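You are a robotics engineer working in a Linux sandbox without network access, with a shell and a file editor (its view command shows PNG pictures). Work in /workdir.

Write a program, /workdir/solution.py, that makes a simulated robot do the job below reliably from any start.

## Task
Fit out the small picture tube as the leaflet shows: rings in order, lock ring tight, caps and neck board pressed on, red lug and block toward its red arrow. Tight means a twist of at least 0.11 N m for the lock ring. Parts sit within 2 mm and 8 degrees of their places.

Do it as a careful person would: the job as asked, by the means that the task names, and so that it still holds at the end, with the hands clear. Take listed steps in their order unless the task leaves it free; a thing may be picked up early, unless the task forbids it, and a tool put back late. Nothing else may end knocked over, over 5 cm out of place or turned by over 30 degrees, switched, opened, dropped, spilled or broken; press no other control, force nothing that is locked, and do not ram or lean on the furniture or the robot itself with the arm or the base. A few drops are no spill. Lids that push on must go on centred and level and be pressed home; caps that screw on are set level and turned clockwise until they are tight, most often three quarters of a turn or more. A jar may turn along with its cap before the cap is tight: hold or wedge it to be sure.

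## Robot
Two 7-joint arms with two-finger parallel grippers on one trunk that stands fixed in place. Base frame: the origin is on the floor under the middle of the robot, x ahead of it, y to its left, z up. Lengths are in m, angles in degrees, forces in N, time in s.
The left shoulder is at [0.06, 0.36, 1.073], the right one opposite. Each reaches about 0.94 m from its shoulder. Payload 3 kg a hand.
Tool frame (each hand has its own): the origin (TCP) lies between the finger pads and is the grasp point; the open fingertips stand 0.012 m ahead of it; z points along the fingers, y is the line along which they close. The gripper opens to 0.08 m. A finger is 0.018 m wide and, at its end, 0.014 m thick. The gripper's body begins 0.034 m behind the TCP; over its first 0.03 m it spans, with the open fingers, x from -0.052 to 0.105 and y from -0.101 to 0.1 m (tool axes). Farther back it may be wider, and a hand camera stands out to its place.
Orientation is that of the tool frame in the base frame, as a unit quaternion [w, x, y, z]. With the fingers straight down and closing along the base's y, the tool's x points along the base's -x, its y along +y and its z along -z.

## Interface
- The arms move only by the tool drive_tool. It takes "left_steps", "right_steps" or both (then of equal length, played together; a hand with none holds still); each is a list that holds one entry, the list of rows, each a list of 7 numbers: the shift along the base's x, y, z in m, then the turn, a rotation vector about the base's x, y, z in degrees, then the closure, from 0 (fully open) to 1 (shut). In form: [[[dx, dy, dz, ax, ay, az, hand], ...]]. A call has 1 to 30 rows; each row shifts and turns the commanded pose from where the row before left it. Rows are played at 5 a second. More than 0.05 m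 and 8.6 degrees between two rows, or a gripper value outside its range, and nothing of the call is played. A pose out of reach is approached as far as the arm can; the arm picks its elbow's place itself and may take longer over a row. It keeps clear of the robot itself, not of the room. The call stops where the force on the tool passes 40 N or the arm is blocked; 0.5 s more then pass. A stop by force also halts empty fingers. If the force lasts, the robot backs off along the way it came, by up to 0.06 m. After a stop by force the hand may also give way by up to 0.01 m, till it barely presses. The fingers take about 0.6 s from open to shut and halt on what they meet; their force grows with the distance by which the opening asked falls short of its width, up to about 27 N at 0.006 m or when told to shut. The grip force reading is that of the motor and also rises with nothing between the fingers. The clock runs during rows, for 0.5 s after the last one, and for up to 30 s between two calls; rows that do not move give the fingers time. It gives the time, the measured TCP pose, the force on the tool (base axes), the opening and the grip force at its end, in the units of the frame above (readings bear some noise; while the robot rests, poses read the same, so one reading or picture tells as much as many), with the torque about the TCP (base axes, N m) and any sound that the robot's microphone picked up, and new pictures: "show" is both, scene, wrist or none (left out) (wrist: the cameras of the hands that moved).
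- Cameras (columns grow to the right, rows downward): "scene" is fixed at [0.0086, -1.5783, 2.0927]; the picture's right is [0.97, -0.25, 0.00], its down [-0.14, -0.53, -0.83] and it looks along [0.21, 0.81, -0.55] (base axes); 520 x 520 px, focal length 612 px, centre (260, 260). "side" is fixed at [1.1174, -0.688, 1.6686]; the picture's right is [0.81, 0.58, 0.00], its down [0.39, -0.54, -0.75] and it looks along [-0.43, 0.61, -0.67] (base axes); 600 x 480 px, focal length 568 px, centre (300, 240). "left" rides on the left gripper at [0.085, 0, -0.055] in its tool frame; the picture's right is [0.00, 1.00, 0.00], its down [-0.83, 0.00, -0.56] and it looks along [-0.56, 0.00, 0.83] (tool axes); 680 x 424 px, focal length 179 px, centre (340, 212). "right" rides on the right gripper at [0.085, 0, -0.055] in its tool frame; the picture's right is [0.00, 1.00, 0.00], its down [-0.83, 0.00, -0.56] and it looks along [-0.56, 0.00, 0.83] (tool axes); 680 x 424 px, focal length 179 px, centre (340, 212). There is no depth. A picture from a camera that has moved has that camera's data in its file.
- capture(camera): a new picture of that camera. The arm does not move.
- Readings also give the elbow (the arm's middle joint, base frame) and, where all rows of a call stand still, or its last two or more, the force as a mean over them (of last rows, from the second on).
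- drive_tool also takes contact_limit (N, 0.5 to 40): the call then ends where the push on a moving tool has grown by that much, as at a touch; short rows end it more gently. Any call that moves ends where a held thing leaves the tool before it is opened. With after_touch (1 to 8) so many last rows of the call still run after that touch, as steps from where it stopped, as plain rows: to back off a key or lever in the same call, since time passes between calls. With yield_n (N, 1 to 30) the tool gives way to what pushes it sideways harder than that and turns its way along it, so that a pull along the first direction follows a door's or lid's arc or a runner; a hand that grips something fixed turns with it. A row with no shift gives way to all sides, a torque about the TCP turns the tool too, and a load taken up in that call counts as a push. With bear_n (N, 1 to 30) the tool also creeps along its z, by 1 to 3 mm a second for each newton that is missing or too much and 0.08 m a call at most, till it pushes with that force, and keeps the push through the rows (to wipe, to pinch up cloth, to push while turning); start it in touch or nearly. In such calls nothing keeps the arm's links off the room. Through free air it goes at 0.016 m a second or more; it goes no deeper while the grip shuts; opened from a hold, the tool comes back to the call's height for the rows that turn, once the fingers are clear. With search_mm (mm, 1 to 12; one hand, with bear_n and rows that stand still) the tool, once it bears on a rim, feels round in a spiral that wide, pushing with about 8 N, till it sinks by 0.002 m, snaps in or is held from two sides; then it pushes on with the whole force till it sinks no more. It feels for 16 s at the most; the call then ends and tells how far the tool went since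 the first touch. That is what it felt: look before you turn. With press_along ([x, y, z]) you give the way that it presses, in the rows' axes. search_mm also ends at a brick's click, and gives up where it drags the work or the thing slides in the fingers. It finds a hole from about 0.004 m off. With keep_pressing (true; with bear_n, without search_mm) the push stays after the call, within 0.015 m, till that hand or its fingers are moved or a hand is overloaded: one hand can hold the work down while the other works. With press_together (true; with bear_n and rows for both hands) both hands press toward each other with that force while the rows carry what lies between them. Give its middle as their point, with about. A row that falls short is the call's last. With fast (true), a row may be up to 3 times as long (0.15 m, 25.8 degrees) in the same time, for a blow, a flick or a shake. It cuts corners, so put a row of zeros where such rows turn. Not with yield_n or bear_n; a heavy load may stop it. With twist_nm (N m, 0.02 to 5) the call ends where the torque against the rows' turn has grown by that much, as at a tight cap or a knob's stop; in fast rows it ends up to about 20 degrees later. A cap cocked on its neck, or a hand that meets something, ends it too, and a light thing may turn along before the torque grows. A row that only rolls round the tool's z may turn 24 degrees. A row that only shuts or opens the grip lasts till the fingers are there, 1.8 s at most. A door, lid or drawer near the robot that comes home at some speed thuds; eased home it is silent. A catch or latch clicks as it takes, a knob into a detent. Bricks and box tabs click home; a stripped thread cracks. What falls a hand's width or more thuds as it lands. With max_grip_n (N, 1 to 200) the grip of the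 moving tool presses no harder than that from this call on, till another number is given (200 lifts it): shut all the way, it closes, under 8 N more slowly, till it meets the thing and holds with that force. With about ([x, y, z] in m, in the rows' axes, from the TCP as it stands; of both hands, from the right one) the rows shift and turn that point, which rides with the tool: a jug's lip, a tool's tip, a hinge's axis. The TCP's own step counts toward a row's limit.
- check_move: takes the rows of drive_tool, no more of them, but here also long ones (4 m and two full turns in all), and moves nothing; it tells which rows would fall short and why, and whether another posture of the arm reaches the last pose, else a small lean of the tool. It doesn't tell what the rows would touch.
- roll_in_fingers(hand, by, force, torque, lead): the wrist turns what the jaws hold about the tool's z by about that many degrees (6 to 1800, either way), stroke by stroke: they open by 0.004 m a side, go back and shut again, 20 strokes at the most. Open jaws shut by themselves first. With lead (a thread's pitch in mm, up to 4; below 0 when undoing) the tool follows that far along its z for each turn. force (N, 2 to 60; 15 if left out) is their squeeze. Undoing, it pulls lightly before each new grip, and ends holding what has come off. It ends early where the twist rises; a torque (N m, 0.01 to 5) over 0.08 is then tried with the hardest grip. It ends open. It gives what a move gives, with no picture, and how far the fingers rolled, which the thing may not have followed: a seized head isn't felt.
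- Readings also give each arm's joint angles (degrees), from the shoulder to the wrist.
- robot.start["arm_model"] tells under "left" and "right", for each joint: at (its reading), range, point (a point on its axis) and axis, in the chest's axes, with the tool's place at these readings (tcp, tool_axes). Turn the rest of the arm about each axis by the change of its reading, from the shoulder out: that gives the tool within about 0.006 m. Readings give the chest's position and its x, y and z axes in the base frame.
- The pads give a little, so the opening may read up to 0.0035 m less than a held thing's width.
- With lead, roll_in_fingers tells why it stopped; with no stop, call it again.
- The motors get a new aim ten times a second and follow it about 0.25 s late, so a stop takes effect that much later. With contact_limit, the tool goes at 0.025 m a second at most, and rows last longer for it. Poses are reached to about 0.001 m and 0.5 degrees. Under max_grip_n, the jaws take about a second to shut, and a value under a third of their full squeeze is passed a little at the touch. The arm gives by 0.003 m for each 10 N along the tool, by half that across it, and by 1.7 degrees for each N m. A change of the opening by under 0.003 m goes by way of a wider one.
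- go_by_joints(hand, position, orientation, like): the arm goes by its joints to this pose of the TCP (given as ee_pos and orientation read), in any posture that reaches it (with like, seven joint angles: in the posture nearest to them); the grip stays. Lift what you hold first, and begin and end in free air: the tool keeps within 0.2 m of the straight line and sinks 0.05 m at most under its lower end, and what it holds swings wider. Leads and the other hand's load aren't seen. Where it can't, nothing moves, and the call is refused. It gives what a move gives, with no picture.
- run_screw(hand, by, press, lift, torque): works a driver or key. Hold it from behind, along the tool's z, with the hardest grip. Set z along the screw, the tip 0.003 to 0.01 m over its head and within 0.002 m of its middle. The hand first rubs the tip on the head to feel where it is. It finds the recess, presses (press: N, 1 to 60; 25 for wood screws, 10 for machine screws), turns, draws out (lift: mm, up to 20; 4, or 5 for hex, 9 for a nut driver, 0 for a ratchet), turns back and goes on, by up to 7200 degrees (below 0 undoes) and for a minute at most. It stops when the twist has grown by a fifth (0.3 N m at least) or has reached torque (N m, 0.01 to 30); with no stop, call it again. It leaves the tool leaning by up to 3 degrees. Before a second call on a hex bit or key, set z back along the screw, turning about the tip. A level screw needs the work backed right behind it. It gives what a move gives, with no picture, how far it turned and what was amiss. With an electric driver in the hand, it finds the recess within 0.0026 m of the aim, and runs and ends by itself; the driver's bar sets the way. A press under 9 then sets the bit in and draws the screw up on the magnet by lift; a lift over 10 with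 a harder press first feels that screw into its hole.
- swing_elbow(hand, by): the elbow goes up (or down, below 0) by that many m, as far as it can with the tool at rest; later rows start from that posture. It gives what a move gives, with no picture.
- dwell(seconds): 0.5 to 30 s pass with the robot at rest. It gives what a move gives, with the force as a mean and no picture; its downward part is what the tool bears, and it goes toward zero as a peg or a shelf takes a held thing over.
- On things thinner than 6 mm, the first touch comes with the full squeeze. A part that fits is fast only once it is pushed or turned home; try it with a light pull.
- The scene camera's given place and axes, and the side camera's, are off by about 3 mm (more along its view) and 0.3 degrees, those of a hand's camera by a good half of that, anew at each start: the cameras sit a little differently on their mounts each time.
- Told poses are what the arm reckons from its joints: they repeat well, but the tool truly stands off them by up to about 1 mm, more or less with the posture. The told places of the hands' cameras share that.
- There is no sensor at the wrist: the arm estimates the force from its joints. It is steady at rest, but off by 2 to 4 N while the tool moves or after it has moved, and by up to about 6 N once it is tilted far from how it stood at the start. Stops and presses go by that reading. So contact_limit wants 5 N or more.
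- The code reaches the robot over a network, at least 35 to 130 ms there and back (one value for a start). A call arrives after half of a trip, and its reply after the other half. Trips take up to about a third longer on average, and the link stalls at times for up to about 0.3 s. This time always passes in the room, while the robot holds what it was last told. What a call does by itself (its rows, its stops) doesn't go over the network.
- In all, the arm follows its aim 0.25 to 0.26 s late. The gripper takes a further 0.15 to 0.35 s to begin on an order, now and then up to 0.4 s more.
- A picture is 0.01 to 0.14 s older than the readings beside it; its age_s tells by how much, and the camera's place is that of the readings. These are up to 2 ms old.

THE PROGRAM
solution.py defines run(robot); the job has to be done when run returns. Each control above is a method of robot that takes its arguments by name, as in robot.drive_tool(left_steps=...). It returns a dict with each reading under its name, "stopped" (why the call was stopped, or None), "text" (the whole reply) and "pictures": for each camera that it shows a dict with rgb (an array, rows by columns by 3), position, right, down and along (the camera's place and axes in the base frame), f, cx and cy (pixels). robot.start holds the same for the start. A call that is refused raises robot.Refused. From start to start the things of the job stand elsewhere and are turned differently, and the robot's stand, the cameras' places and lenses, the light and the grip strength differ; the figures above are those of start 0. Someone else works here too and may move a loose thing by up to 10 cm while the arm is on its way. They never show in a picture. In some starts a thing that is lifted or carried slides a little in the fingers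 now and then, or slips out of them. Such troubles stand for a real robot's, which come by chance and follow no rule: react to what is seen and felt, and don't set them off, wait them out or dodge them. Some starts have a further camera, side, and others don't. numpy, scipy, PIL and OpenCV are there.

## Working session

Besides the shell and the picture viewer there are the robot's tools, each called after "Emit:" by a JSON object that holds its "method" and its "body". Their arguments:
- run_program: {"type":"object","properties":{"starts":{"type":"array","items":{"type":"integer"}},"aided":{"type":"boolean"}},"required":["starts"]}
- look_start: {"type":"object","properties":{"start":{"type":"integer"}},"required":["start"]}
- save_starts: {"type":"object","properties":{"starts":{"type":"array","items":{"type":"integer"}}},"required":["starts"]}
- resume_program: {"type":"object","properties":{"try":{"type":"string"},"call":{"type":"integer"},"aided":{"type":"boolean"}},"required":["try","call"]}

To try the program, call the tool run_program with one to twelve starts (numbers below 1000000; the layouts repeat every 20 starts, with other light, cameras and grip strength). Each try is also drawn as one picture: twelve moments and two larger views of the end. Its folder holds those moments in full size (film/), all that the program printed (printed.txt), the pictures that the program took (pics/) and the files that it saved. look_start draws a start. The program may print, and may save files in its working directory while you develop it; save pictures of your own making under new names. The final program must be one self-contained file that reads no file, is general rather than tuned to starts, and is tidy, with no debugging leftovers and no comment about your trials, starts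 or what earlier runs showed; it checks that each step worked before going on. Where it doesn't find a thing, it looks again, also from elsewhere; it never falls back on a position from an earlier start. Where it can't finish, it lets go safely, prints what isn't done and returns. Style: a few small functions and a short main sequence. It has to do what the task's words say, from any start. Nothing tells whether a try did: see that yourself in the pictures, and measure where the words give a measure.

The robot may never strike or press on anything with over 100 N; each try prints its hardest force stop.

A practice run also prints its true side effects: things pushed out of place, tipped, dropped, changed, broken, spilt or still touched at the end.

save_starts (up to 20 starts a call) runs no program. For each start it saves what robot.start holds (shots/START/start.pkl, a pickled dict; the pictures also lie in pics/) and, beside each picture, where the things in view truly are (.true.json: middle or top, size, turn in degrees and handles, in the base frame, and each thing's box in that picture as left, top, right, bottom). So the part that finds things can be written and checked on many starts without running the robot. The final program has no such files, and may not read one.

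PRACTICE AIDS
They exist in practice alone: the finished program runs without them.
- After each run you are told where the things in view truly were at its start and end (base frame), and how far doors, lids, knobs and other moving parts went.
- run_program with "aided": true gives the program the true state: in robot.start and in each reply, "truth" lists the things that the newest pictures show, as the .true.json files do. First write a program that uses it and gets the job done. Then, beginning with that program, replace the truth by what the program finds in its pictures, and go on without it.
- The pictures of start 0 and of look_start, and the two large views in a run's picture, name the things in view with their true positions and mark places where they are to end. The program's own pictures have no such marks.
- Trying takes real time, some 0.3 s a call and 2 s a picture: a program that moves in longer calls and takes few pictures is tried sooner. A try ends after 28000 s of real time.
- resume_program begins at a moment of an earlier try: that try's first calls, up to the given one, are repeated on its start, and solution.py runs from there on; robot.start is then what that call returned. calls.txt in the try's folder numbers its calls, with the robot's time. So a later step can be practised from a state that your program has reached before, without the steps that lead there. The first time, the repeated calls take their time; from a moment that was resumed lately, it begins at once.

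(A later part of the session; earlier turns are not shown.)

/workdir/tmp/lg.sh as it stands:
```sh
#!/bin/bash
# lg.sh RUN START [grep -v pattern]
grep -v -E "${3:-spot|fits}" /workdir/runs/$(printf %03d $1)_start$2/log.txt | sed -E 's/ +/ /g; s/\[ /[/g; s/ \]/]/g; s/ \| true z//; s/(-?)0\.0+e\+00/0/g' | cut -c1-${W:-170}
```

```bash
cd /workdir; W=190 tmp/lg.sh 19 1 'spot|fits|fine|tube tube' | head -70
```

```text
[0 0] ===== finding the parts
[13 19] arrow 0.7894053
[29 49] ===== the coil
[29 49] way coil left 1.3 [0.7252 0.4473 0.93 88. 10.] [0.6598 0.2144 0.982 2.2188 10.]
[43 75] took [-0.0007 -0.0002 0. 0.0012 -0.0186] 0.0237
[49 84] coil in hand [0.0003 0.0003 0.0004 -0.1875 -10.6277] 0.24
[52 90] >> l stopped in row 6 (left hand): touch [0.6591 0.2137 0.9817 2.5308 10.4407] [-0.7 -1.7 -1.2]
[52 90] coil down [-0.0004 -0.0004 0.0001 0.1246 -0.187] [-0.7 -1.7 -1.2]
[59 101] coil seated [0.0011 0. 0. -0.0625 0.25] 0.22748138
[59 101] ===== a cap
[59 101] way cap right 0.6 [0.8318 -0.2741 0.918 120. -42.] [0.664 0.119 0.986 212.4688 -42.]
[74 126] took [-0.0002 0.0005 -0.0003 0.0105 0.0647] 0.0152
[81 136] pin [0.0017 -0.0011] 0.45
[85 140] >> r stopped in row 4 (right hand): touch [0.665 0.1186 0.9958 212.5088 -41.946] [-2.2 0.8 1.6]
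[85 140] down [-0.0007 0.0007 0.0098 0.0401 0.054] [-2.2 0.8 1.6]
[86 143] >> r the right tool went since the first touch: [-0.0013, -0.0001, -0.0096]|heard: snap|stopped in row 10 (right hand): it sank and bears again, or is held from two sides [0.6639 0.
[86 143] pressed True [-0.0018 0.0003 -0.0002 0.2687 -0.6109] [-2. 0.1 0.9]
[88 146] ===== a cap
[88 146] way cap right 2.0 [0.7488 -0.2866 0.918 120. -42.] [0.6558 0.3088 0.986 227.4688 -42.]
[99 164] took [0.0003 0.0002 -0.0003 0.132 -0.1909] 0.0144
[106 174] pin [0.0008 -0.0012] 0.43
[110 179] >> r stopped in row 4 (right hand): touch [0.6556 0.3083 0.9868 227.7516 -42.0411] [-0.9 1.6 1.]
[110 179] down [-0.001 0.0007 0.0008 0.2829 -0.0411] [-0.9 1.6 1.]
[111 186] >> r the right tool went since the first touch: [-0.0004, 0.002, -0.001]|heard: snap|stopped in row 10 (right hand): it sank and bears again, or is held from two sides [0.6549 0.31
[111 186] pressed True [-0.0017 0.0024 -0.0003 0.2854 -0.3609] [-2.9 0.5 1.7]
[113 188] ===== a cap
[113 188] way cap left 4.1 [0.6245 -0.1591 0.918 165. -42.] [0.8936 0.3191 0.986 182.4688 -42.]
[130 217] mouth [np.float32(0.3930446), np.float32(0.8672592)]
[130 217] way cap left 0.3 [0.6231 -0.1604 0.9161 190.3125 -45.] [0.6231 -0.1604 0.9161 190.3125 -45.]
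[141 230] took [-0.0001 0.0003 -0.0006 -0.0192 0.1879] 0.0148
[151 246] way cap left 4.1 [0.6096 -0.1629 0.918 160.3125 -42.] [0.8936 0.3191 0.986 182.4688 -42.]
[163 266] took [-0.0001 0.0003 -0.0001 -0.3868 0.2521] 0.0148
[167 275] >> l stopped in row 5 (left hand): the force on the tool passed its limit at 40 N (the readings are from after the stop) [0.8731 0.3191 1.0818 -177.7436 -41.8346] [0.5 -0.3 -1.2]
[167 275] TROUBLE a cap the hand met something
[167 275] ===== a cap
[186 305] way cap left 4.5 [0.6075 -0.1589 0.918 220. -42.] [0.8929 0.3192 0.986 182.2812 -42.]
[198 323] took [0.0006 0.0003 -0.0002 0.0588 0.0179] 0.0144
[205 334] pin [-0.0001 -0.0035] 0.40
[208 337] >> l stopped in row 4 (left hand): touch [0.8925 0.3165 0.9868 -177.5999 -41.8336] [-1.5 -1.7 -0.5]
[208 337] down [-0.0003 0.0008 0.0008 0.1188 0.1664] [-1.5 -1.7 -0.5]
[209 343] >> l the left tool went since the first touch: [-0.0026, 0.0006, -0.0011]|heard: snap|stopped in row 10 (left hand): it sank and bears again, or is held from two sides [0.8903 0.31
[209 343] pressed True [-0.0025 0.0013 -0.0003 0.6786 -0.441] [1.2 -2.1 -0.8]
[211 346] ===== a cap
[211 346] way cap left 1.1 [0.6005 -0.0213 0.918 0. 0.] [0.6867 0.0284 0.94 225. 0.]
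[223 365] took [0.0001 -0.0002 -0.0007 0.1144 0.1148] 0.0148
[233 381] way cap left 8.5 [0.6867 0.0284 0.94 570. -30.] [0.9004 0.1293 0.986 212.2812 -30.]
[254 407] way cap left 113.2 [0.6722 0.1434 0.918 210. -42.] [0.6867 0.0284 0.94 210. -42.]
[282 438] way cap left 38.1 [0.6756 0.3267 0.918 75. -42.] [0.6867 0.0284 0.94 210. -42.]
[289 453] >> l stopped in row 4 (left hand): the force on the tool passed its limit at 40 N (the readings are from after the stop) [0.675 0.3343 0.9723 72.8313 -40.0489] [0.1 0.5 2.]
[289 453] TROUBLE a cap the hand met something
[289 453] ===== a cap
[300 473] way cap left 29.0 [0.6756 0.3267 0.918 75. -42.] [0.6867 0.0284 0.94 225. -42.]
[364 557] way cap left 151.5 [0.9219 0.2979 0.918 90. -42.] [0.6867 0.0284 0.94 255. -42.]
[368 567] >> l BY JOINTS [150.2 -50.3 -104.8 47.3 -55.8 89.8 -162.3] -> [-14.5 36.1 30.3 48.9 -20.1 80.7 -172.] [0.8213 0.3416 1.2504 -180.1376 -17.8319] [-1. -1.4 0.3]
[412 619] way cap left 26.9 [0.9414 0.3566 0.918 120. -42.] [0.6867 0.0284 0.94 240. -42.]
[458 673] way cap left 24.8 [0.9385 0.3586 0.918 120. -42.] [0.6867 0.0284 0.94 225. -42.]
[473 689] way cap left 113.0 [0.9019 0.3 0.918 90. -42.] [0.6867 0.0284 0.94 240. -42.]
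[480 705] >> l stopped in row 7 (left hand): the force on the tool passed its limit at 40 N (the readings are from after the stop) [0.8435 0.3026 0.9881 88.2334 -42.9552] [-1.4 -0.5 4.8]
[480 705] TROUBLE a cap the hand met something
[480 705] ===== a cap
[491 724] way cap left 117.2 [0.9019 0.3 0.918 90. -42.] [0.6867 0.0284 0.94 210. -42.]
[500 744] >> l stopped in row 7 (left hand): the force on the tool passed its limit at 40 N (the readings are from after the stop) [0.8463 0.3032 0.9886 88.3934 -42.6933] [-0.8 -2.7 3.8]
[500 744] TROUBLE a cap the hand met something
[500 744] ===== a cap
[511 763] way cap left 113.0 [0.9019 0.3 0.918 90. -42.] [0.6867 0.0284 0.94 240. -42.]
[520 783] >> l stopped in row 7 (left hand): the force on the tool passed its limit at 40 N (the readings are from after the stop) [0.846 0.3034 0.9888 88.0766 -42.4576] [0.1 -1.4 5.9]
[520 783] TROUBLE a cap the hand met something
[520 783] ===== a cap
[525 798] >> l BY JOINTS [89.3 51.4 -146.3 116.8 26.8 107.3 20.4] -> [-27.2 -36.5 0.5 118.6 0.2 97.9 52.7] [0.3601 0.5097 1.3033 79.5378 -0.0148] [0.4 -0.6 -2.5]
[533 811] way cap left 120.2 [0.9019 0.3 0.918 90. -42.] [0.6867 0.0284 0.94 255. -42.]
```

```bash
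cd /workdir; W=170 tmp/lg.sh 19 2 'spot|fits|fine|way |took' | awk '/===== the yoke/{p=1} p' | head -75
```

```text
[175 274] ===== the yoke
[204 314] neck [0.0014 -0.0017] tube [0.5394 0.1325 0.9 -84.875 0.] 0.55 err [0.4 0.5] yaw -0.9 1.031 tilt 0
[209 324] yoke down [0. -0.0002 0. 0.2494 0.1421] [-0.4 -1.3 -0.7]
[211 326] ===== a purple ring
[233 360] ring in hand [-0.0002 -0. -0.] 0.33
[233 360] neck [-0.0007 -0.0001] tube [0.5387 0.1324 0.9 -84.875 0.] 0.49 err [-0.3 0.4] yaw -0.9 1.031 tilt 0
[236 366] ring down [0.0011 -0.0006 0.0006 0.1659 0.2548] [2.3 1. 2.8]
[240 374] tamped -0.00029999999999996696 [-1. 2.1 3.5]
[240 374] ===== a purple ring
[263 405] ring in hand [-0.0003 0.0003 -0.] 0.32
[263 405] neck [-0.0002 -0.0011] tube [0.5385 0.1313 0.9 -84.875 0.] 0.39 err [-0.5 -0.7] yaw -0.9 1.031 tilt 0
[266 410] ring down [0.0011 0.0009 0.0004 -0.052 -0.0409] [3. 2.9 1.9]
[270 417] tamped -9.999999999976694e-05 [1.3 0.9 3.4]
[270 417] ===== a grey ring
[285 435] >> l stopped in row 4 (left hand): the held thing left the tool [0.4599 -0.2185 1.0192 -225.1686 -40.3406] [1.5 1.4 -1.3]
[285 435] TROUBLE a grey ring it slipped out of the fingers
[285 435] ===== a grey ring
[295 451] tube tube [0.5395 0.1332 0.9 -84.0625 0.] 0.45 err [0.5 1.2] yaw -0.1 1.031 tilt 0
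[320 480] ring in hand [-0.0003 0.0004 -0.] 0.37
[320 480] neck [-0.0004 -0.0001] tube [0.5392 0.133 0.9 -84.0625 0.] 0.47 err [0.2 1.] yaw -0.1 1.031 tilt 0
[324 486] ring down [0.0004 -0.0005 0.0012 -0.1473 0.0108] [1.6 0.2 0.5]
[328 493] tamped -0.00019999999999997797 [0.5 0.9 2.5]
[328 493] ===== a green ring
[348 515] ring in hand [0.0001 0.0003 -0.] 0.32
[348 515] neck [0.0002 -0.0008] tube [0.5393 0.1323 0.9 -84.0625 0.] 0.39 err [0.3 0.3] yaw -0.1 1.031 tilt 0
[352 521] ring down [0. 0.0003 0.0007 -0.3434 0.0812] [2.5 0.8 0.2]
[356 528] tamped -0.0003999999999997339 [0.5 1.3 3.8]
[356 528] ===== a green ring
[360 536] >> l BY JOINTS [97.5 0.9 -44.1 103.2 -18.6 44.5 -146.8] -> [72.3 0.7 -18.7 103.4 -19.7 43.9 -145.9] [0.475 -0.1596 1.2504 -210.0193 -36.1834] [2.3 0.6 -0.6]
[378 556] ring in hand [0.0007 0.0004 -0.] 0.34
[378 556] neck [-0.0001 -0.0004] tube [0.5392 0.1319 0.9 -84.0625 0.] 0.44 err [0.2 -0.1] yaw -0.1 1.031 tilt 0
[381 561] ring down [-0.0001 0.0004 0.0006 0.0238 0.1892] [2.4 -0.3 1.3]
[385 567] tamped -0.0004999999999999449 [2.3 0.7 3.4]
[385 567] ===== a grey ring
[407 592] TROUBLE a grey ring the part isn't in the fingers as it should be
[407 592] ===== a grey ring
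[417 606] tube tube [0.5397 0.1329 0.9 -84.4688 0.] 0.43 err [0.7 0.9] yaw -0.5 1.031 tilt 0
[468 674] >> l BY JOINTS [109.3 -30.4 -68.3 104.2 -54.1 65.8 -127.4] -> [30.5 -7.2 -7.3 107.8 -18.6 49.1 -147.2] [0.6405 0.1487 1.2771 -178.4541 -33.9655] [0.9 -0.7 -1.3]
[487 700] TROUBLE a grey ring not found: grey
[487 700] ===== a grey ring
[497 711] tube tube [0.5398 0.1329 0.9 -84.5312 0.] 0.44 err [0.8 0.9] yaw -0.5 1.031 tilt 0
[565 797] TROUBLE a grey ring not found: grey
[565 797] ===== a grey ring
[575 811] tube tube [0.5397 0.133 0.9 -84.4688 0.] 0.45 err [0.7 1.] yaw -0.5 1.031 tilt 0
[643 899] TROUBLE a grey ring not found: grey
[643 899] ===== a grey ring
[653 912] tube tube [0.54 0.133 0.9 -84.4062 0.] 0.44 err [1. 1.] yaw -0.4 1.031 tilt 0
[704 978] >> l BY JOINTS [102.6 -24.4 -65.9 105.6 -47.8 61.5 -130.3] -> [30.4 -7.1 -7.2 107.6 -18.7 49.4 -147.5] [0.6402 0.1489 1.277 -178.9329 -33.8267] [0.6 0.5 0.3]
[723 1002] TROUBLE a grey ring not found: grey
```

```bash
cd /workdir; ls; wc -l src/*.py; cat mk.sh; cat src/a_head.py src/b_see.py
```

```text
__pycache__
dev
mk.sh
pics
runs
shots
solution.py
src
start0
tmp
   95 src/a_head.py
   94 src/b_see.py
  106 src/c_models.py
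  214 src/d_hand.py
  103 src/e_plan.py
  234 src/f_job.py
  258 src/g_steps.py
   35 src/h_main.py
 1139 total
#!/bin/bash
# mk.sh dev [extra.py] : development build;  mk.sh : final build
cd /workdir
if [ -z "$1" ]; then cat src/*.py | grep -v '#dbg' > solution.py
else shift; cat src/*.py dev/debug.py "$@" > solution.py; fi
python3 -m py_compile solution.py && wc -l solution.py
"""Fits out the small picture tube: coil, caps, yoke, rings, lock ring and neck board.

A part's pose is (x, y, z, yaw, pitch), with z at its underside. The tool's pose has the
same form; at a pitch below 0 the camera leads and looks down past the fingers.
"""
import itertools
from functools import partial
from types import SimpleNamespace

import cv2
import numpy as np
from scipy.spatial.transform import Rotation

TABLE, BOARD = 0.900, 0.908
NECK_TOP, SLEEVE_TOP, COLLAR_TOP = 1.162, 1.117, 1.080
PIN_TOP, COIL_SEAT, CAP_SEAT, YOKE_SEAT = 0.980, 0.960, 0.968, 1.022
RING_REST, PEG_TOP, RING_THICKNESS = 0.918, 0.922, 0.003
LOCK_REST, LOCK_GRIP, LUG_TOP, LUG_RADIUS = 1.110, 1.1135, 1.033, 0.055
POSTS = np.array([(x, y, 0) for x in (-0.119, 0.119) for y in (-0.095, 0.095)])
RING_ORDER = ["purple", "purple", "grey", "green", "green", "grey", "blue", "blue"]


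class Trouble(Exception):
    """A step did not work out."""


# ---------------------------------------------------------------- geometry

def wrap(angle, period=360):
    return (angle + period / 2) % period - period / 2


def heading(vector):
    return np.degrees(np.arctan2(vector[..., 1], vector[..., 0]))


def unit(vectors):
    return vectors / np.linalg.norm(vectors, axis=-1, keepdims=True)


def turned(pose):
    """Rotation matrices of poses."""
    yaw, pitch = np.radians(pose[..., 3]), np.radians(pose[..., 4])
    c, s, cp, sp = np.cos(yaw), np.sin(yaw), np.cos(pitch), np.sin(pitch)
    rows = [[c * cp, -s, -c * sp], [s * cp, c, -s * sp], [sp, 0 * c, cp]]
    return np.moveaxis(np.array(rows), (0, 1), (-2, -1))


def placed(points, pose):
    """Points of a part in the base frame."""
    pose = np.asarray(pose, float)
    return np.atleast_2d(points) @ np.swapaxes(turned(pose), -1, -2) + pose[..., None, :3]


def on_tool(points, pose):
    """Points of the tool frame in the base frame."""
    return placed(np.multiply(points, (-1, 1, -1)), pose)


def circle(radius, z, n=24, x=0, y=0):
    a = np.linspace(0, 2 * np.pi, n, endpoint=False)
    return np.c_[x + radius * np.cos(a), y + radius * np.sin(a), np.full(n, z)]


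def frame(half_x, half_y, z, n=7, share=0.7):
    """Points along the four sides of a rectangle, short of its corners."""
    t = np.linspace(-share, share, n)
    return np.array([(u * half_x, v * half_y, z) for s in (-1, 1) for a in t for u, v in ((a, s), (s, a))])


def lattice(*axes):
    return np.stack(np.meshgrid(*axes, indexing="ij"), -1).reshape(-1, len(axes))


def moved(pose, shift=(0, 0, 0), up=0.0, yaw=0.0):
    return pose + np.array([shift[0], shift[1], shift[2] + up, yaw, 0])


def level(pose):
    return pose * (1, 1, 1, 1, 0)


def combined(parts, hold):
    """Tool poses that hold level parts at the given poses; hold is the tool's pose in the part's frame."""
    parts = np.asarray(parts, float)
    return np.concatenate([placed(hold[:3], parts)[..., 0, :], parts[..., 3:] + hold[3:]], -1)


def all_round(pose, step=15):
    return np.array([moved(pose, yaw=yaw) for yaw in range(0, 360, step)])


def seen_from(part, tool):
    """The hold that the tool has on the part."""
    return np.r_[(tool - part)[:3] @ turned(part), (tool - part)[3:]]


# ---------------------------------------------------------------- seeing

HUES = {  # log(red / green), log(blue / green); then their spreads
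    "purple": ((0.35, 0.45), (0.17, 0.22)), "blue": ((-0.28, 0.42), (0.22, 0.22)),
    "green": ((-0.42, -0.40), (0.24, 0.22)), "orange": ((0.62, -0.78), (0.20, 0.28)),
    "red": ((0.85, -0.12), (0.28, 0.18)),
}


def ramp(value, low, high):
    return np.clip((value - low) / (high - low), 0, 1)


def colour_maps(rgb):
    """How well each pixel matches each colour. Shades of grey are told by their surroundings."""
    def tone(image):
        red, green, blue = np.log(image + 7.0).transpose(2, 0, 1)
        return np.dstack([red - green, blue - green]), (red + green + blue) / 3
    (hue, light), (hue_around, light_around) = tone(rgb), tone(cv2.medianBlur(np.uint8(rgb), 51))
    maps = {name: np.exp(-0.5 * (((hue - mean) / spread) ** 2).sum(2)) for name, (mean, spread) in HUES.items()}
    pale = np.exp(-0.5 * (((hue - hue_around - (-0.13, 0.24)) / (0.11, 0.12)) ** 2).sum(2))
    maps["grey"] = pale * ramp(light - light_around, -0.8, -0.4)
    maps["white"] = ramp(light - light_around, 0.1, 0.45)
    maps["black"] = ramp(light - light_around, -0.3, -0.9)
    coolness = hue[..., 1] - hue[..., 0]
    maps["dark"] = ramp(light - np.median(light[:260, 150:530]), 0, -0.5)
    maps["cool"] = ramp(coolness - np.percentile(coolness[:260, 150:530], 30), 0.05, 0.3)
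    return {name: np.float32(image) for name, image in maps.items()}


class View:
    """A picture of a hand camera that can be read at points in space, except behind the hand's own parts."""

    def __init__(self, picture, place, own_parts=()):
        self.place = place
        self.axes = np.array([picture[k] for k in ("right", "down", "along")])
        self.f, self.centre = picture["f"], np.array([picture["cx"], picture["cy"]]) - 0.5
        self.rgb = cv2.GaussianBlur(np.float32(picture["rgb"]), (0, 0), 0.7)
        self.maps = colour_maps(self.rgb)
        for corners in own_parts:
            outline = cv2.convexHull(np.int32(self.pixels(corners)))
            cv2.fillConvexPoly(self.rgb, outline, [np.nan] * 3)
            for image in self.maps.values():
                cv2.fillConvexPoly(image, outline, 0)

    def pixels(self, points):
        local = np.float32((points - self.place) @ self.axes.T)
        return np.float32(self.centre + self.f * local[..., :2] / np.maximum(local[..., 2:], 1e-3))

    def read(self, image, points):
        return cv2.remap(image, self.pixels(points), None, cv2.INTER_LINEAR)

    def on_plane(self, point, height):
        """Where the line of sight through the point is at that height."""
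        return self.place + (point - self.place) * (height - self.place[2]) / (point[2] - self.place[2])


def colour_score(views, cues):
    """How well a part matches at poses; a cue is a colour, points that have it and points that lack it."""
    def share(colour, points, poses):
        return np.mean([view.read(view.maps[colour], placed(points, poses)).mean(1) for view in views], 0)
    return lambda poses: np.exp(np.mean([np.log(np.maximum(share(colour, has, poses) - share(colour, lacks, poses), 0.02))
                                         for colour, has, lacks in cues], 0))


def contrast(view, inner, outer):
    a, b = view.read(view.rgb, inner), view.read(view.rgb, outer)
    return np.nan_to_num(np.tanh(2 * np.linalg.norm(a - b, axis=2) / (a + b + 50).mean(2))).mean(1)


def edge_score(views, edges):
    """How much contrast there is across the (inner, outer) point pairs of a part at poses."""
    inner, outer = (np.vstack(side) for side in zip(*edges))
    return lambda poses: np.mean([contrast(view, placed(inner, poses), placed(outer, poses)) for view in views], 0)


def search(score, pose, span, step):
    """The best pose within span of the given one, and its score."""
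    span, step = np.array(span, float), np.array(step, float)
    for _ in range(6):
        grid = pose + lattice(*[d * np.arange(-round(s / d), round(s / d) + 1) for s, d in zip(span, step)])
        scores = np.concatenate([score(part) for part in np.array_split(grid, len(grid) // 4000 + 1)])
        pose, span, step = grid[scores.argmax()], step * (span > 0), step / 2
    return pose, scores.max()


def rim(radius, z, width=0.0007, **where):
    return circle(radius - width, z, **where), circle(radius + width, z, **where)


def border(half_x, half_y, z, width=0.0015, **how):
    return frame(half_x - width, half_y - width, z, **how), frame(half_x + width, half_y + width, z, **how)
```

```bash
cd /workdir; cat src/c_models.py src/d_hand.py
```

```text
def spot(x, y, z, radius=0.002):
    return circle(radius, z, 4, x, y)


RINGS = ("purple", "green", "blue", "grey", "black")
BAND = np.vstack([circle(0.0165, 0.003, 12), circle(0.0190, 0.003, 12)])
WIRE = frame(0.118, 0.094, 0.004, 4)
EYELETS = np.vstack([circle(0.0065, 0.007, 4, x, y) for x, y, _ in POSTS])
AROUND_TUBE = frame(0.155, 0.131, 0, 2)
ARROW = [("red", spot(0, -0.066, 0.086, 0.003), spot(0, -0.066, 0.086, 0.02))]
LUG = [("red", spot(0, -0.055, 0.010), lattice((-0.014, 0.014), [-0.055], [0.010]))]
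LOOKS = {  # cues, height at rest, grid step, span of yaw, step of yaw, least score
    "tube": ([("dark", frame(0.098, 0.074, 0.062, 2), AROUND_TUBE), ("cool", frame(0.126, 0.102, 0.028, 3), AROUND_TUBE),
              ("white", circle(0.004, 0.262, 4), circle(0.025, 0.262, 6))], TABLE, 0.008, 90, 12, 0.55),
    "coil": ([("black", WIRE, frame(0.106, 0.082, 0.004, 2)), ("black", WIRE, frame(0.130, 0.106, 0.004, 2)),
              ("white", EYELETS, frame(0.106, 0.082, 0.004, 2))], BOARD, 0.005, 90, 4, 0.35),
    "yoke": ([("orange", circle(0.041, 0.010), circle(0.060, 0, 12)),
              ("white", circle(0.012, 0.093, 8), circle(0.062, 0, 12))], BOARD, 0.005, 0, 1, 0.25),
    "board": ([("green", frame(0.024, 0.024, 0.016, 3, 1), frame(0.036, 0.036, 0.016, 3)),
               ("green", frame(0.024, 0.024, 0.016, 3, 1), lattice((-0.01, 0, 0.01), [0], [0.029])),
               ("red", spot(0, -0.021, 0.022), spot(0, 0.021, 0.016))], BOARD, 0.005, 180, 15, 0.32),
    "cap": ([("orange", circle(0.0035, 0.008, 8), circle(0.019, 0.008, 12))], TABLE, 0.004, 0, 1, 0.3),
    **{colour: ([(colour, BAND, circle(0.007, 0.003, 8)), (colour, BAND, circle(0.027, 0.003, 12))],
                RING_REST, 0.003, 0, 1, 0.45) for colour in RINGS},
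}
GIRTH = {"tube": 0.11, "coil": 0, "yoke": 0.055, "board": 0.035, "cap": 0.016}


def spot_part(view, kind, near, radius, known):
    """The pose of a part within radius of near that is none of the known ones, or None."""
    cues, height, step, yaw_span, yaw_step, least = LOOKS[kind]
    match = colour_score([view], cues)
    taken = [(view.on_plane(part.pose[:3], height), GIRTH.get(part.kind, 0.02)) for part in known if kind != "coil"]

    def score(poses):
        free = [np.linalg.norm(poses[:, :3] - place, axis=1) > girth for place, girth in taken]
        return match(poses) * np.all(free, axis=0)
    pose, best = search(score, np.array([*near[:2], height, 0, 0]),
                        (radius, radius, 0, yaw_span, 0), (step, step, 1, yaw_step, 1))
    debug_fit("spot", kind, pose, best)  #dbg
    return pose if best > least else None


def funnel(grown):
    """The outline of the tube's funnel, a superellipse."""
    ring = circle(1, 0, 40)
    size = (abs(ring[:, 0] / 0.1112) ** 4.32 + abs(ring[:, 1] / 0.0872) ** 4.32) ** (-1 / 4.32)
    return ring * (size + grown)[:, None] + (0, 0, 0.05)


NECK_RIM = [rim(0.00775, 0.261)]
EDGES = {
    "tube": [*NECK_RIM, (funnel(-0.0015), funnel(0.0015)), border(0.137, 0.113, 0.026)],
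    "coil": [rim(radius, 0.0075, n=12, x=x, y=y) for x, y, _ in POSTS for radius in (0.004, 0.009)],
    "yoke": [rim(0.0462, 0.004), rim(0.0278, 0.048), rim(0.0105, 0.096)],
    "board": [border(0.028, 0.028, 0.016, 0.0008), border(0.015, 0.006, 0.029, 0.0008, n=3)],
    **{colour: [rim(0.021, 0.003), rim(0.0145, 0.003)] for colour in RINGS},
    "black": [rim(0.0207, 0.011), rim(0.0130, 0.004)],
}
TABS = np.array([(x, y, 0.003) for x in (-0.027, -0.024, 0.024, 0.027) for y in (-0.001, 0.001)])


def cap_score(views):
    """How well a cap's outline matches at poses; at a pitch of 90 it lies, with its mouth along the yaw."""
    def score(poses):
        middle, axis, total = poses[:, None, :3] + (0, 0, 0.0083), turned(poses)[:, None, :, 2], 0
        for view in views:
            ray = poses[0, :3] - view.place
            outward = Rotation.align_vectors([ray], [(0, 0, 1)])[0].apply(circle(1, 0, 20))
            along = (axis * outward).sum(2, keepdims=True)
            across = outward - along * axis
            edge = middle + 0.0078 * (np.tanh(6 * along) * axis + unit(across))
            for reach in (0.0008, 0.002):
                inner, outer = (view.read(view.maps["orange"], edge + side * reach * outward) for side in (-1, 1))
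                total = total + (np.sqrt(inner) - np.sqrt(outer)).mean(1)
        return total / len(views) / 2
    return score


def best_yaw(views, cues, pose, span=180, step=3):
    return search(colour_score(views, cues), pose, (0, 0, 0, span, 0), (1, 1, 1, step, 1))


def refine(views, kind, rough):
    """The exact pose of a part that the first view showed at about rough, and how well the last view bears it out."""
    fits = []
    for height in {TABLE, BOARD, RING_REST if kind in RINGS else rough[2]}:
        start = np.array([*views[0].on_plane(rough[:3], height), *rough[3:]])
        if kind == "cap":
            fits += [search(cap_score(views), start * (1, 1, 1, 0, 0) + (0, 0, 0, 0, pitch),
                            (0.004, 0.004, 0, pitch, 0), (0.002, 0.002, 1, 15, 1)) for pitch in (0, 90)]
        else:
            fits.append(search(edge_score(views, EDGES[kind]), start,
                               (0.005, 0.005, 0, {"coil": 2, "board": 8}.get(kind, 0), 0), (0.001, 0.001, 1, 1, 1)))
    debug_fits(fits)  #dbg
    pose, _ = max(fits, key=lambda fit: fit[1])
    last = cap_score(views[-1:]) if kind == "cap" else edge_score(views[-1:], EDGES[kind])
    pose, score = search(last, pose, (0.001, 0.001, 0, 0, 0), (0.0005, 0.0005, 1, 1, 1))
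    if kind == "yoke":
        pose, _ = best_yaw(views, LUG, pose)
    if kind in ("purple", "green", "blue"):
        pose, _ = best_yaw(views, [(kind, TABS, TABS[:, [1, 0, 2]])], pose, 90)
    debug_fit("fine", kind, pose, score)  #dbg
    return pose, score


# ---------------------------------------------------------------- the hands

DOWN = Rotation.from_euler("y", 180, degrees=True)
CAMERA, CAMERA_DOWN = (0.085, 0, -0.055), (-0.83, 0, -0.56)
HAND_BODY = np.vstack([  # balls: x, y, z, radius
    lattice((-0.012, 0.012), np.linspace(-0.09, 0.09, 9), (-0.045, -0.075), [0.011]),
    lattice([-0.042], (-0.008, 0.008), (-0.053, -0.08), [0.011]),
    lattice((0.075, 0.105), (-0.015, 0.015), (-0.053, -0.075), [0.012]),
    lattice([0], [0], np.linspace(-0.26, -0.11, 6), [0.05]),
    lattice([-0.045], (-0.045, 0.045), [-0.135], [0.03])])


def hand_balls(gap):
    """Balls that fill the hand, in the tool frame, with the fingers gap apart."""
    profile = ((0.003, 0.009), (0.011, 0.009), (0.003, -0.006), (0.015, -0.008), (0.024, -0.028))
    fingers = [(x, side * (gap / 2 + y), z, 0.003) for x in (-0.006, 0.006) for side in (-1, 1) for y, z in profile]
    return np.vstack([fingers, HAND_BODY])


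def in_view(gap):
    """Corners of the two fingers and of the palm, which hide a part of the hand's pictures."""
    y = gap / 2
    finger = np.vstack([lattice((-0.009, 0.009), (y, y + 0.016), (-0.005, 0.012)),
                        lattice((-0.008, 0.012), (y + 0.006, y + 0.031), [-0.035])])
    return [finger, finger * (1, -1, 1), lattice((-0.02, 0.02), (-0.11, 0.11), (-0.0346, -0.06))]


def between(start, end, stride=0.04, turn=7.5):
    """Poses from just after start to end, no further apart than one row may go."""
    change = end - start
    count = int(max(np.linalg.norm(change[:3]) / stride, np.linalg.norm(change[3:]) / turn)) + 1
    return np.linspace(start, end, count + 1)[1:]


def rotation_at(pose):
    return Rotation.from_matrix(turned(pose)) * DOWN


class Hand:
    """One arm with its gripper and its camera."""

    def __init__(self, robot, name):
        self.robot, self.name, self.side = robot, name, 1 if name == "left" else -1
        self.shoulder = robot.start["chest position"] + np.array([0.06, 0.36 * self.side, 0])
        self.reply, self.closure = robot.start, 0.0
        self.aim, self.aim_rotation = self.pose, self.rotation
        self.camera = self.calibrate(robot.start["pictures"][name])

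    def read(self, what):
        return np.array(self.reply[f"{self.name}_{what}"])

    @property
    def rotation(self):
        return Rotation.from_quat(np.roll(self.read("orientation"), -1))

    @property
    def pose(self):
        yaw, dip, _ = (self.rotation * DOWN).as_euler("ZYX", degrees=True)
        return self.unwound(np.array([*self.read("ee_pos"), yaw, -dip]))

    def at(self, points):
        return self.read("ee_pos") + self.rotation.apply(points)

    def calibrate(self, picture):
        """Where the camera sits on the tool, going by where it shows the rims of the finger pads."""
        view = View(picture, self.at(CAMERA))
        y = self.read("finger_gap") / 2 + 0.0091
        seam = np.vstack([lattice([0.009], [y], np.linspace(-0.0023, 0.0107, 8)),
                          lattice(np.linspace(-0.007, 0.007, 8), [y], [-0.0043])])
        pad, finger = (self.at(np.vstack([side, side * (1, -1, 1)])) for side in (seam - (0, 0.0006, 0), seam + (0, 0.0006, 0)))
        grey = view.rgb.mean(2)
        shift, _ = search(lambda d: (view.read(grey, finger - d[:, None]) - view.read(grey, pad - d[:, None])).mean(1),
                          np.zeros(3), [0.007] * 3, [0.0008] * 3)
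        return CAMERA + self.rotation.inv().apply(shift)

    def call(self, control, **arguments):
        try:
            self.reply = getattr(self.robot, control)(**arguments)
        except self.robot.Refused as refusal:
            raise Trouble(f"the robot refused: {refusal}")
        debug_reply(self, control, arguments)  #dbg

    def look(self):
        self.call("dwell", seconds=0.5)
        reply = self.robot.capture(camera=self.name)
        debug_look(self, reply)  #dbg
        return View(reply["pictures"][self.name], self.at(self.camera), map(self.at, in_view(self.read("finger_gap"))))

    def force(self):
        self.call("dwell", seconds=0.6)
        return self.read("ft_force")

    def forearm(self, poses, slope=0.6):
        """Points in the wrist and the forearm at poses. The forearm slopes down from the elbow and bulges to the right."""
        along = -turned(poses)[..., 2]
        flange = poses[..., :3] - 0.207 * along
        forward = unit(unit(flange - self.shoulder) - (0, 0, slope))
        right = unit(np.cross(along, forward))
        wrist = flange - 0.088 * np.cross(right, along)
        return np.stack([wrist, wrist + 0.075 * right, wrist + 0.06 * right - 0.1 * forward, wrist - 0.2 * forward], -2)

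    def stretch(self, poses):
        return np.linalg.norm(self.forearm(poses, 0)[..., 0, :] - self.shoulder, axis=-1)

    def roll(self, poses):
        """How far the last joint is from the middle of its range at poses."""
        return wrap(poses[..., 3] - heading(poses[..., :3] - self.shoulder) + 47 * self.side)

    def unwound(self, pose):
        yaw = heading(pose[:3] - self.shoulder) - 47 * self.side + self.roll(pose)
        return np.array([*pose[:3], yaw, pose[4]])

    def strain(self, poses):
        """A cost of poses that passes 1 at the ends of the arm's range."""
        stretch = self.stretch(poses)
        excess = [(stretch - 0.65) / 0.05, (0.38 - stretch) / 0.08, (abs(self.roll(poses)) - 115) / 30]
        return (np.maximum(excess, 0) ** 4).sum(0) + 0.1 * stretch

    def in_reach(self, poses):
        """The poses, drawn toward the shoulder as far as need be."""
        inward = (self.shoulder - poses[:, :3]) @ np.eye(3, 5) * (1, 1, 0, 0, 0)
        for _ in range(5):
            poses = poses + 1.3 * inward * np.maximum(self.stretch(poses) - 0.705, 0)[:, None]
        return poses

    def drive(self, poses, **options):
        """Plays the poses as rows, and tells whether the hand was stopped."""
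        for first in range(0, len(poses), 30):
            chunk = np.array([self.aim, *poses[first:first + 30]])
            rotations = Rotation.concatenate([self.aim_rotation, rotation_at(chunk[1:])])
            turns = (rotations[1:] * rotations[:-1].inv()).as_rotvec(degrees=True)
            rows = np.c_[np.diff(chunk[:, :3], axis=0), turns, np.full(len(turns), self.closure)]
            self.call("drive_tool", **{self.name + "_steps": [rows.tolist()]}, **options)
            stopped, text = self.reply["stopped"], self.reply["text"]
            self.aim, self.aim_rotation = self.unwound(chunk[-1]), rotations[-1]
            short = "out of reach" in text and np.any(abs(self.pose - self.aim) > (0.003, 0.003, 0.003, 3, 3))
            if stopped or short or "bear_n" in options:
                self.aim, self.aim_rotation = self.pose, self.rotation
            for happened, what in ((stopped and "left the tool" in stopped, "it slipped out of the fingers"),
                                   ("leant on" in text, "the arm touched something"), (short, "a pose was out of reach")):
                if happened:
                    raise Trouble(what)
            if stopped:
                return True
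        return False

    def go(self, *poses):
        """Moves through the poses in free air."""
        corners = [self.aim, *map(self.unwound, poses)]
        if self.drive(self.in_reach(np.vstack([between(*leg) for leg in zip(corners, corners[1:])]))):
            raise Trouble("the hand met something")

    def settle(self, pose):
        """Moves to the pose and takes out what is left of the error."""
        self.go(pose)
        goal = self.aim
        for _ in range(2):
            error = (goal - self.pose)[:3]
            if np.linalg.norm(error) > 0.0005:
                self.aim = moved(goal, -0.8 * error)
                self.drive([goal])

    def feel(self, pose, limit=6, stride=0.005):
        """Moves slowly to the pose, and tells whether it touched something first."""
        return self.drive(between(self.aim, self.unwound(pose), stride, 3), contact_limit=limit)

    def untwist(self):
        """Brings the shoulder's joints back toward their middles if they have wound up against each other."""
        joints = self.read("joint angles")
        if abs(joints[[0, 2]]).max() > 95:
            pose = self.in_reach(moved(self.aim, up=0.05)[None])[0]
            self.go(pose)
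            self.call("go_by_joints", hand=self.name, position=pose[:3].tolist(), like=[0, 0, 0, *joints[3:].tolist()],
                      orientation=np.roll(rotation_at(pose).as_quat(), 1).tolist())
            self.aim, self.aim_rotation = self.pose, self.rotation

    def travel(self, pose, hanging=0.0):
        """Moves up, across above the tube's neck, and down; a load hangs that far below the tool."""
        def high(end):
            balls = hand_balls(0)
            drop = end[2] - (on_tool(balls[:, :3], end)[:, 2] - balls[:, 3]).min()
            return np.array([*end[:2], max(end[2], NECK_TOP + 0.025 + max(drop, hanging)), *end[3:]])
        self.go(high(self.aim))
        self.untwist()
        self.go(high(pose))
        self.untwist()
        self.go(pose)

    def grip(self, gap, force=200):
        """Sets the fingers gap apart; 0 shuts them."""
        self.closure = 1 - gap / 0.08
        self.drive([self.aim] * 2, max_grip_n=force)

    def press(self, force):
        """Feels for the hole under the held part, pushes the part down it, and tells whether it snapped in."""
        self.drive([self.aim] * 10, bear_n=force, search_mm=4, press_along=[0, 0, -1])
        return "snap" in self.reply["text"]

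    def lower(self, height, slack=0.004):
        """Lowers the tool to the height, feeling for the way wherever the held part catches; tells whether it got there."""
        for _ in range(3):
            if self.pose[2] > height + slack:
                self.feel(np.r_[self.aim[:2], height, self.aim[3:]], 7)
            if self.pose[2] > height + slack:
                self.press(8)
        return self.pose[2] <= height + slack

    def park(self):
        place = self.shoulder + (0.3, 0.15 * self.side, 0.18)
        if np.linalg.norm(self.aim[:3] - place) > 0.06:
            yaw = heading(place - self.shoulder) - 47 * self.side + np.clip(self.roll(self.aim), -100, 100)
            self.travel(np.array([*place, yaw, 0]))
```

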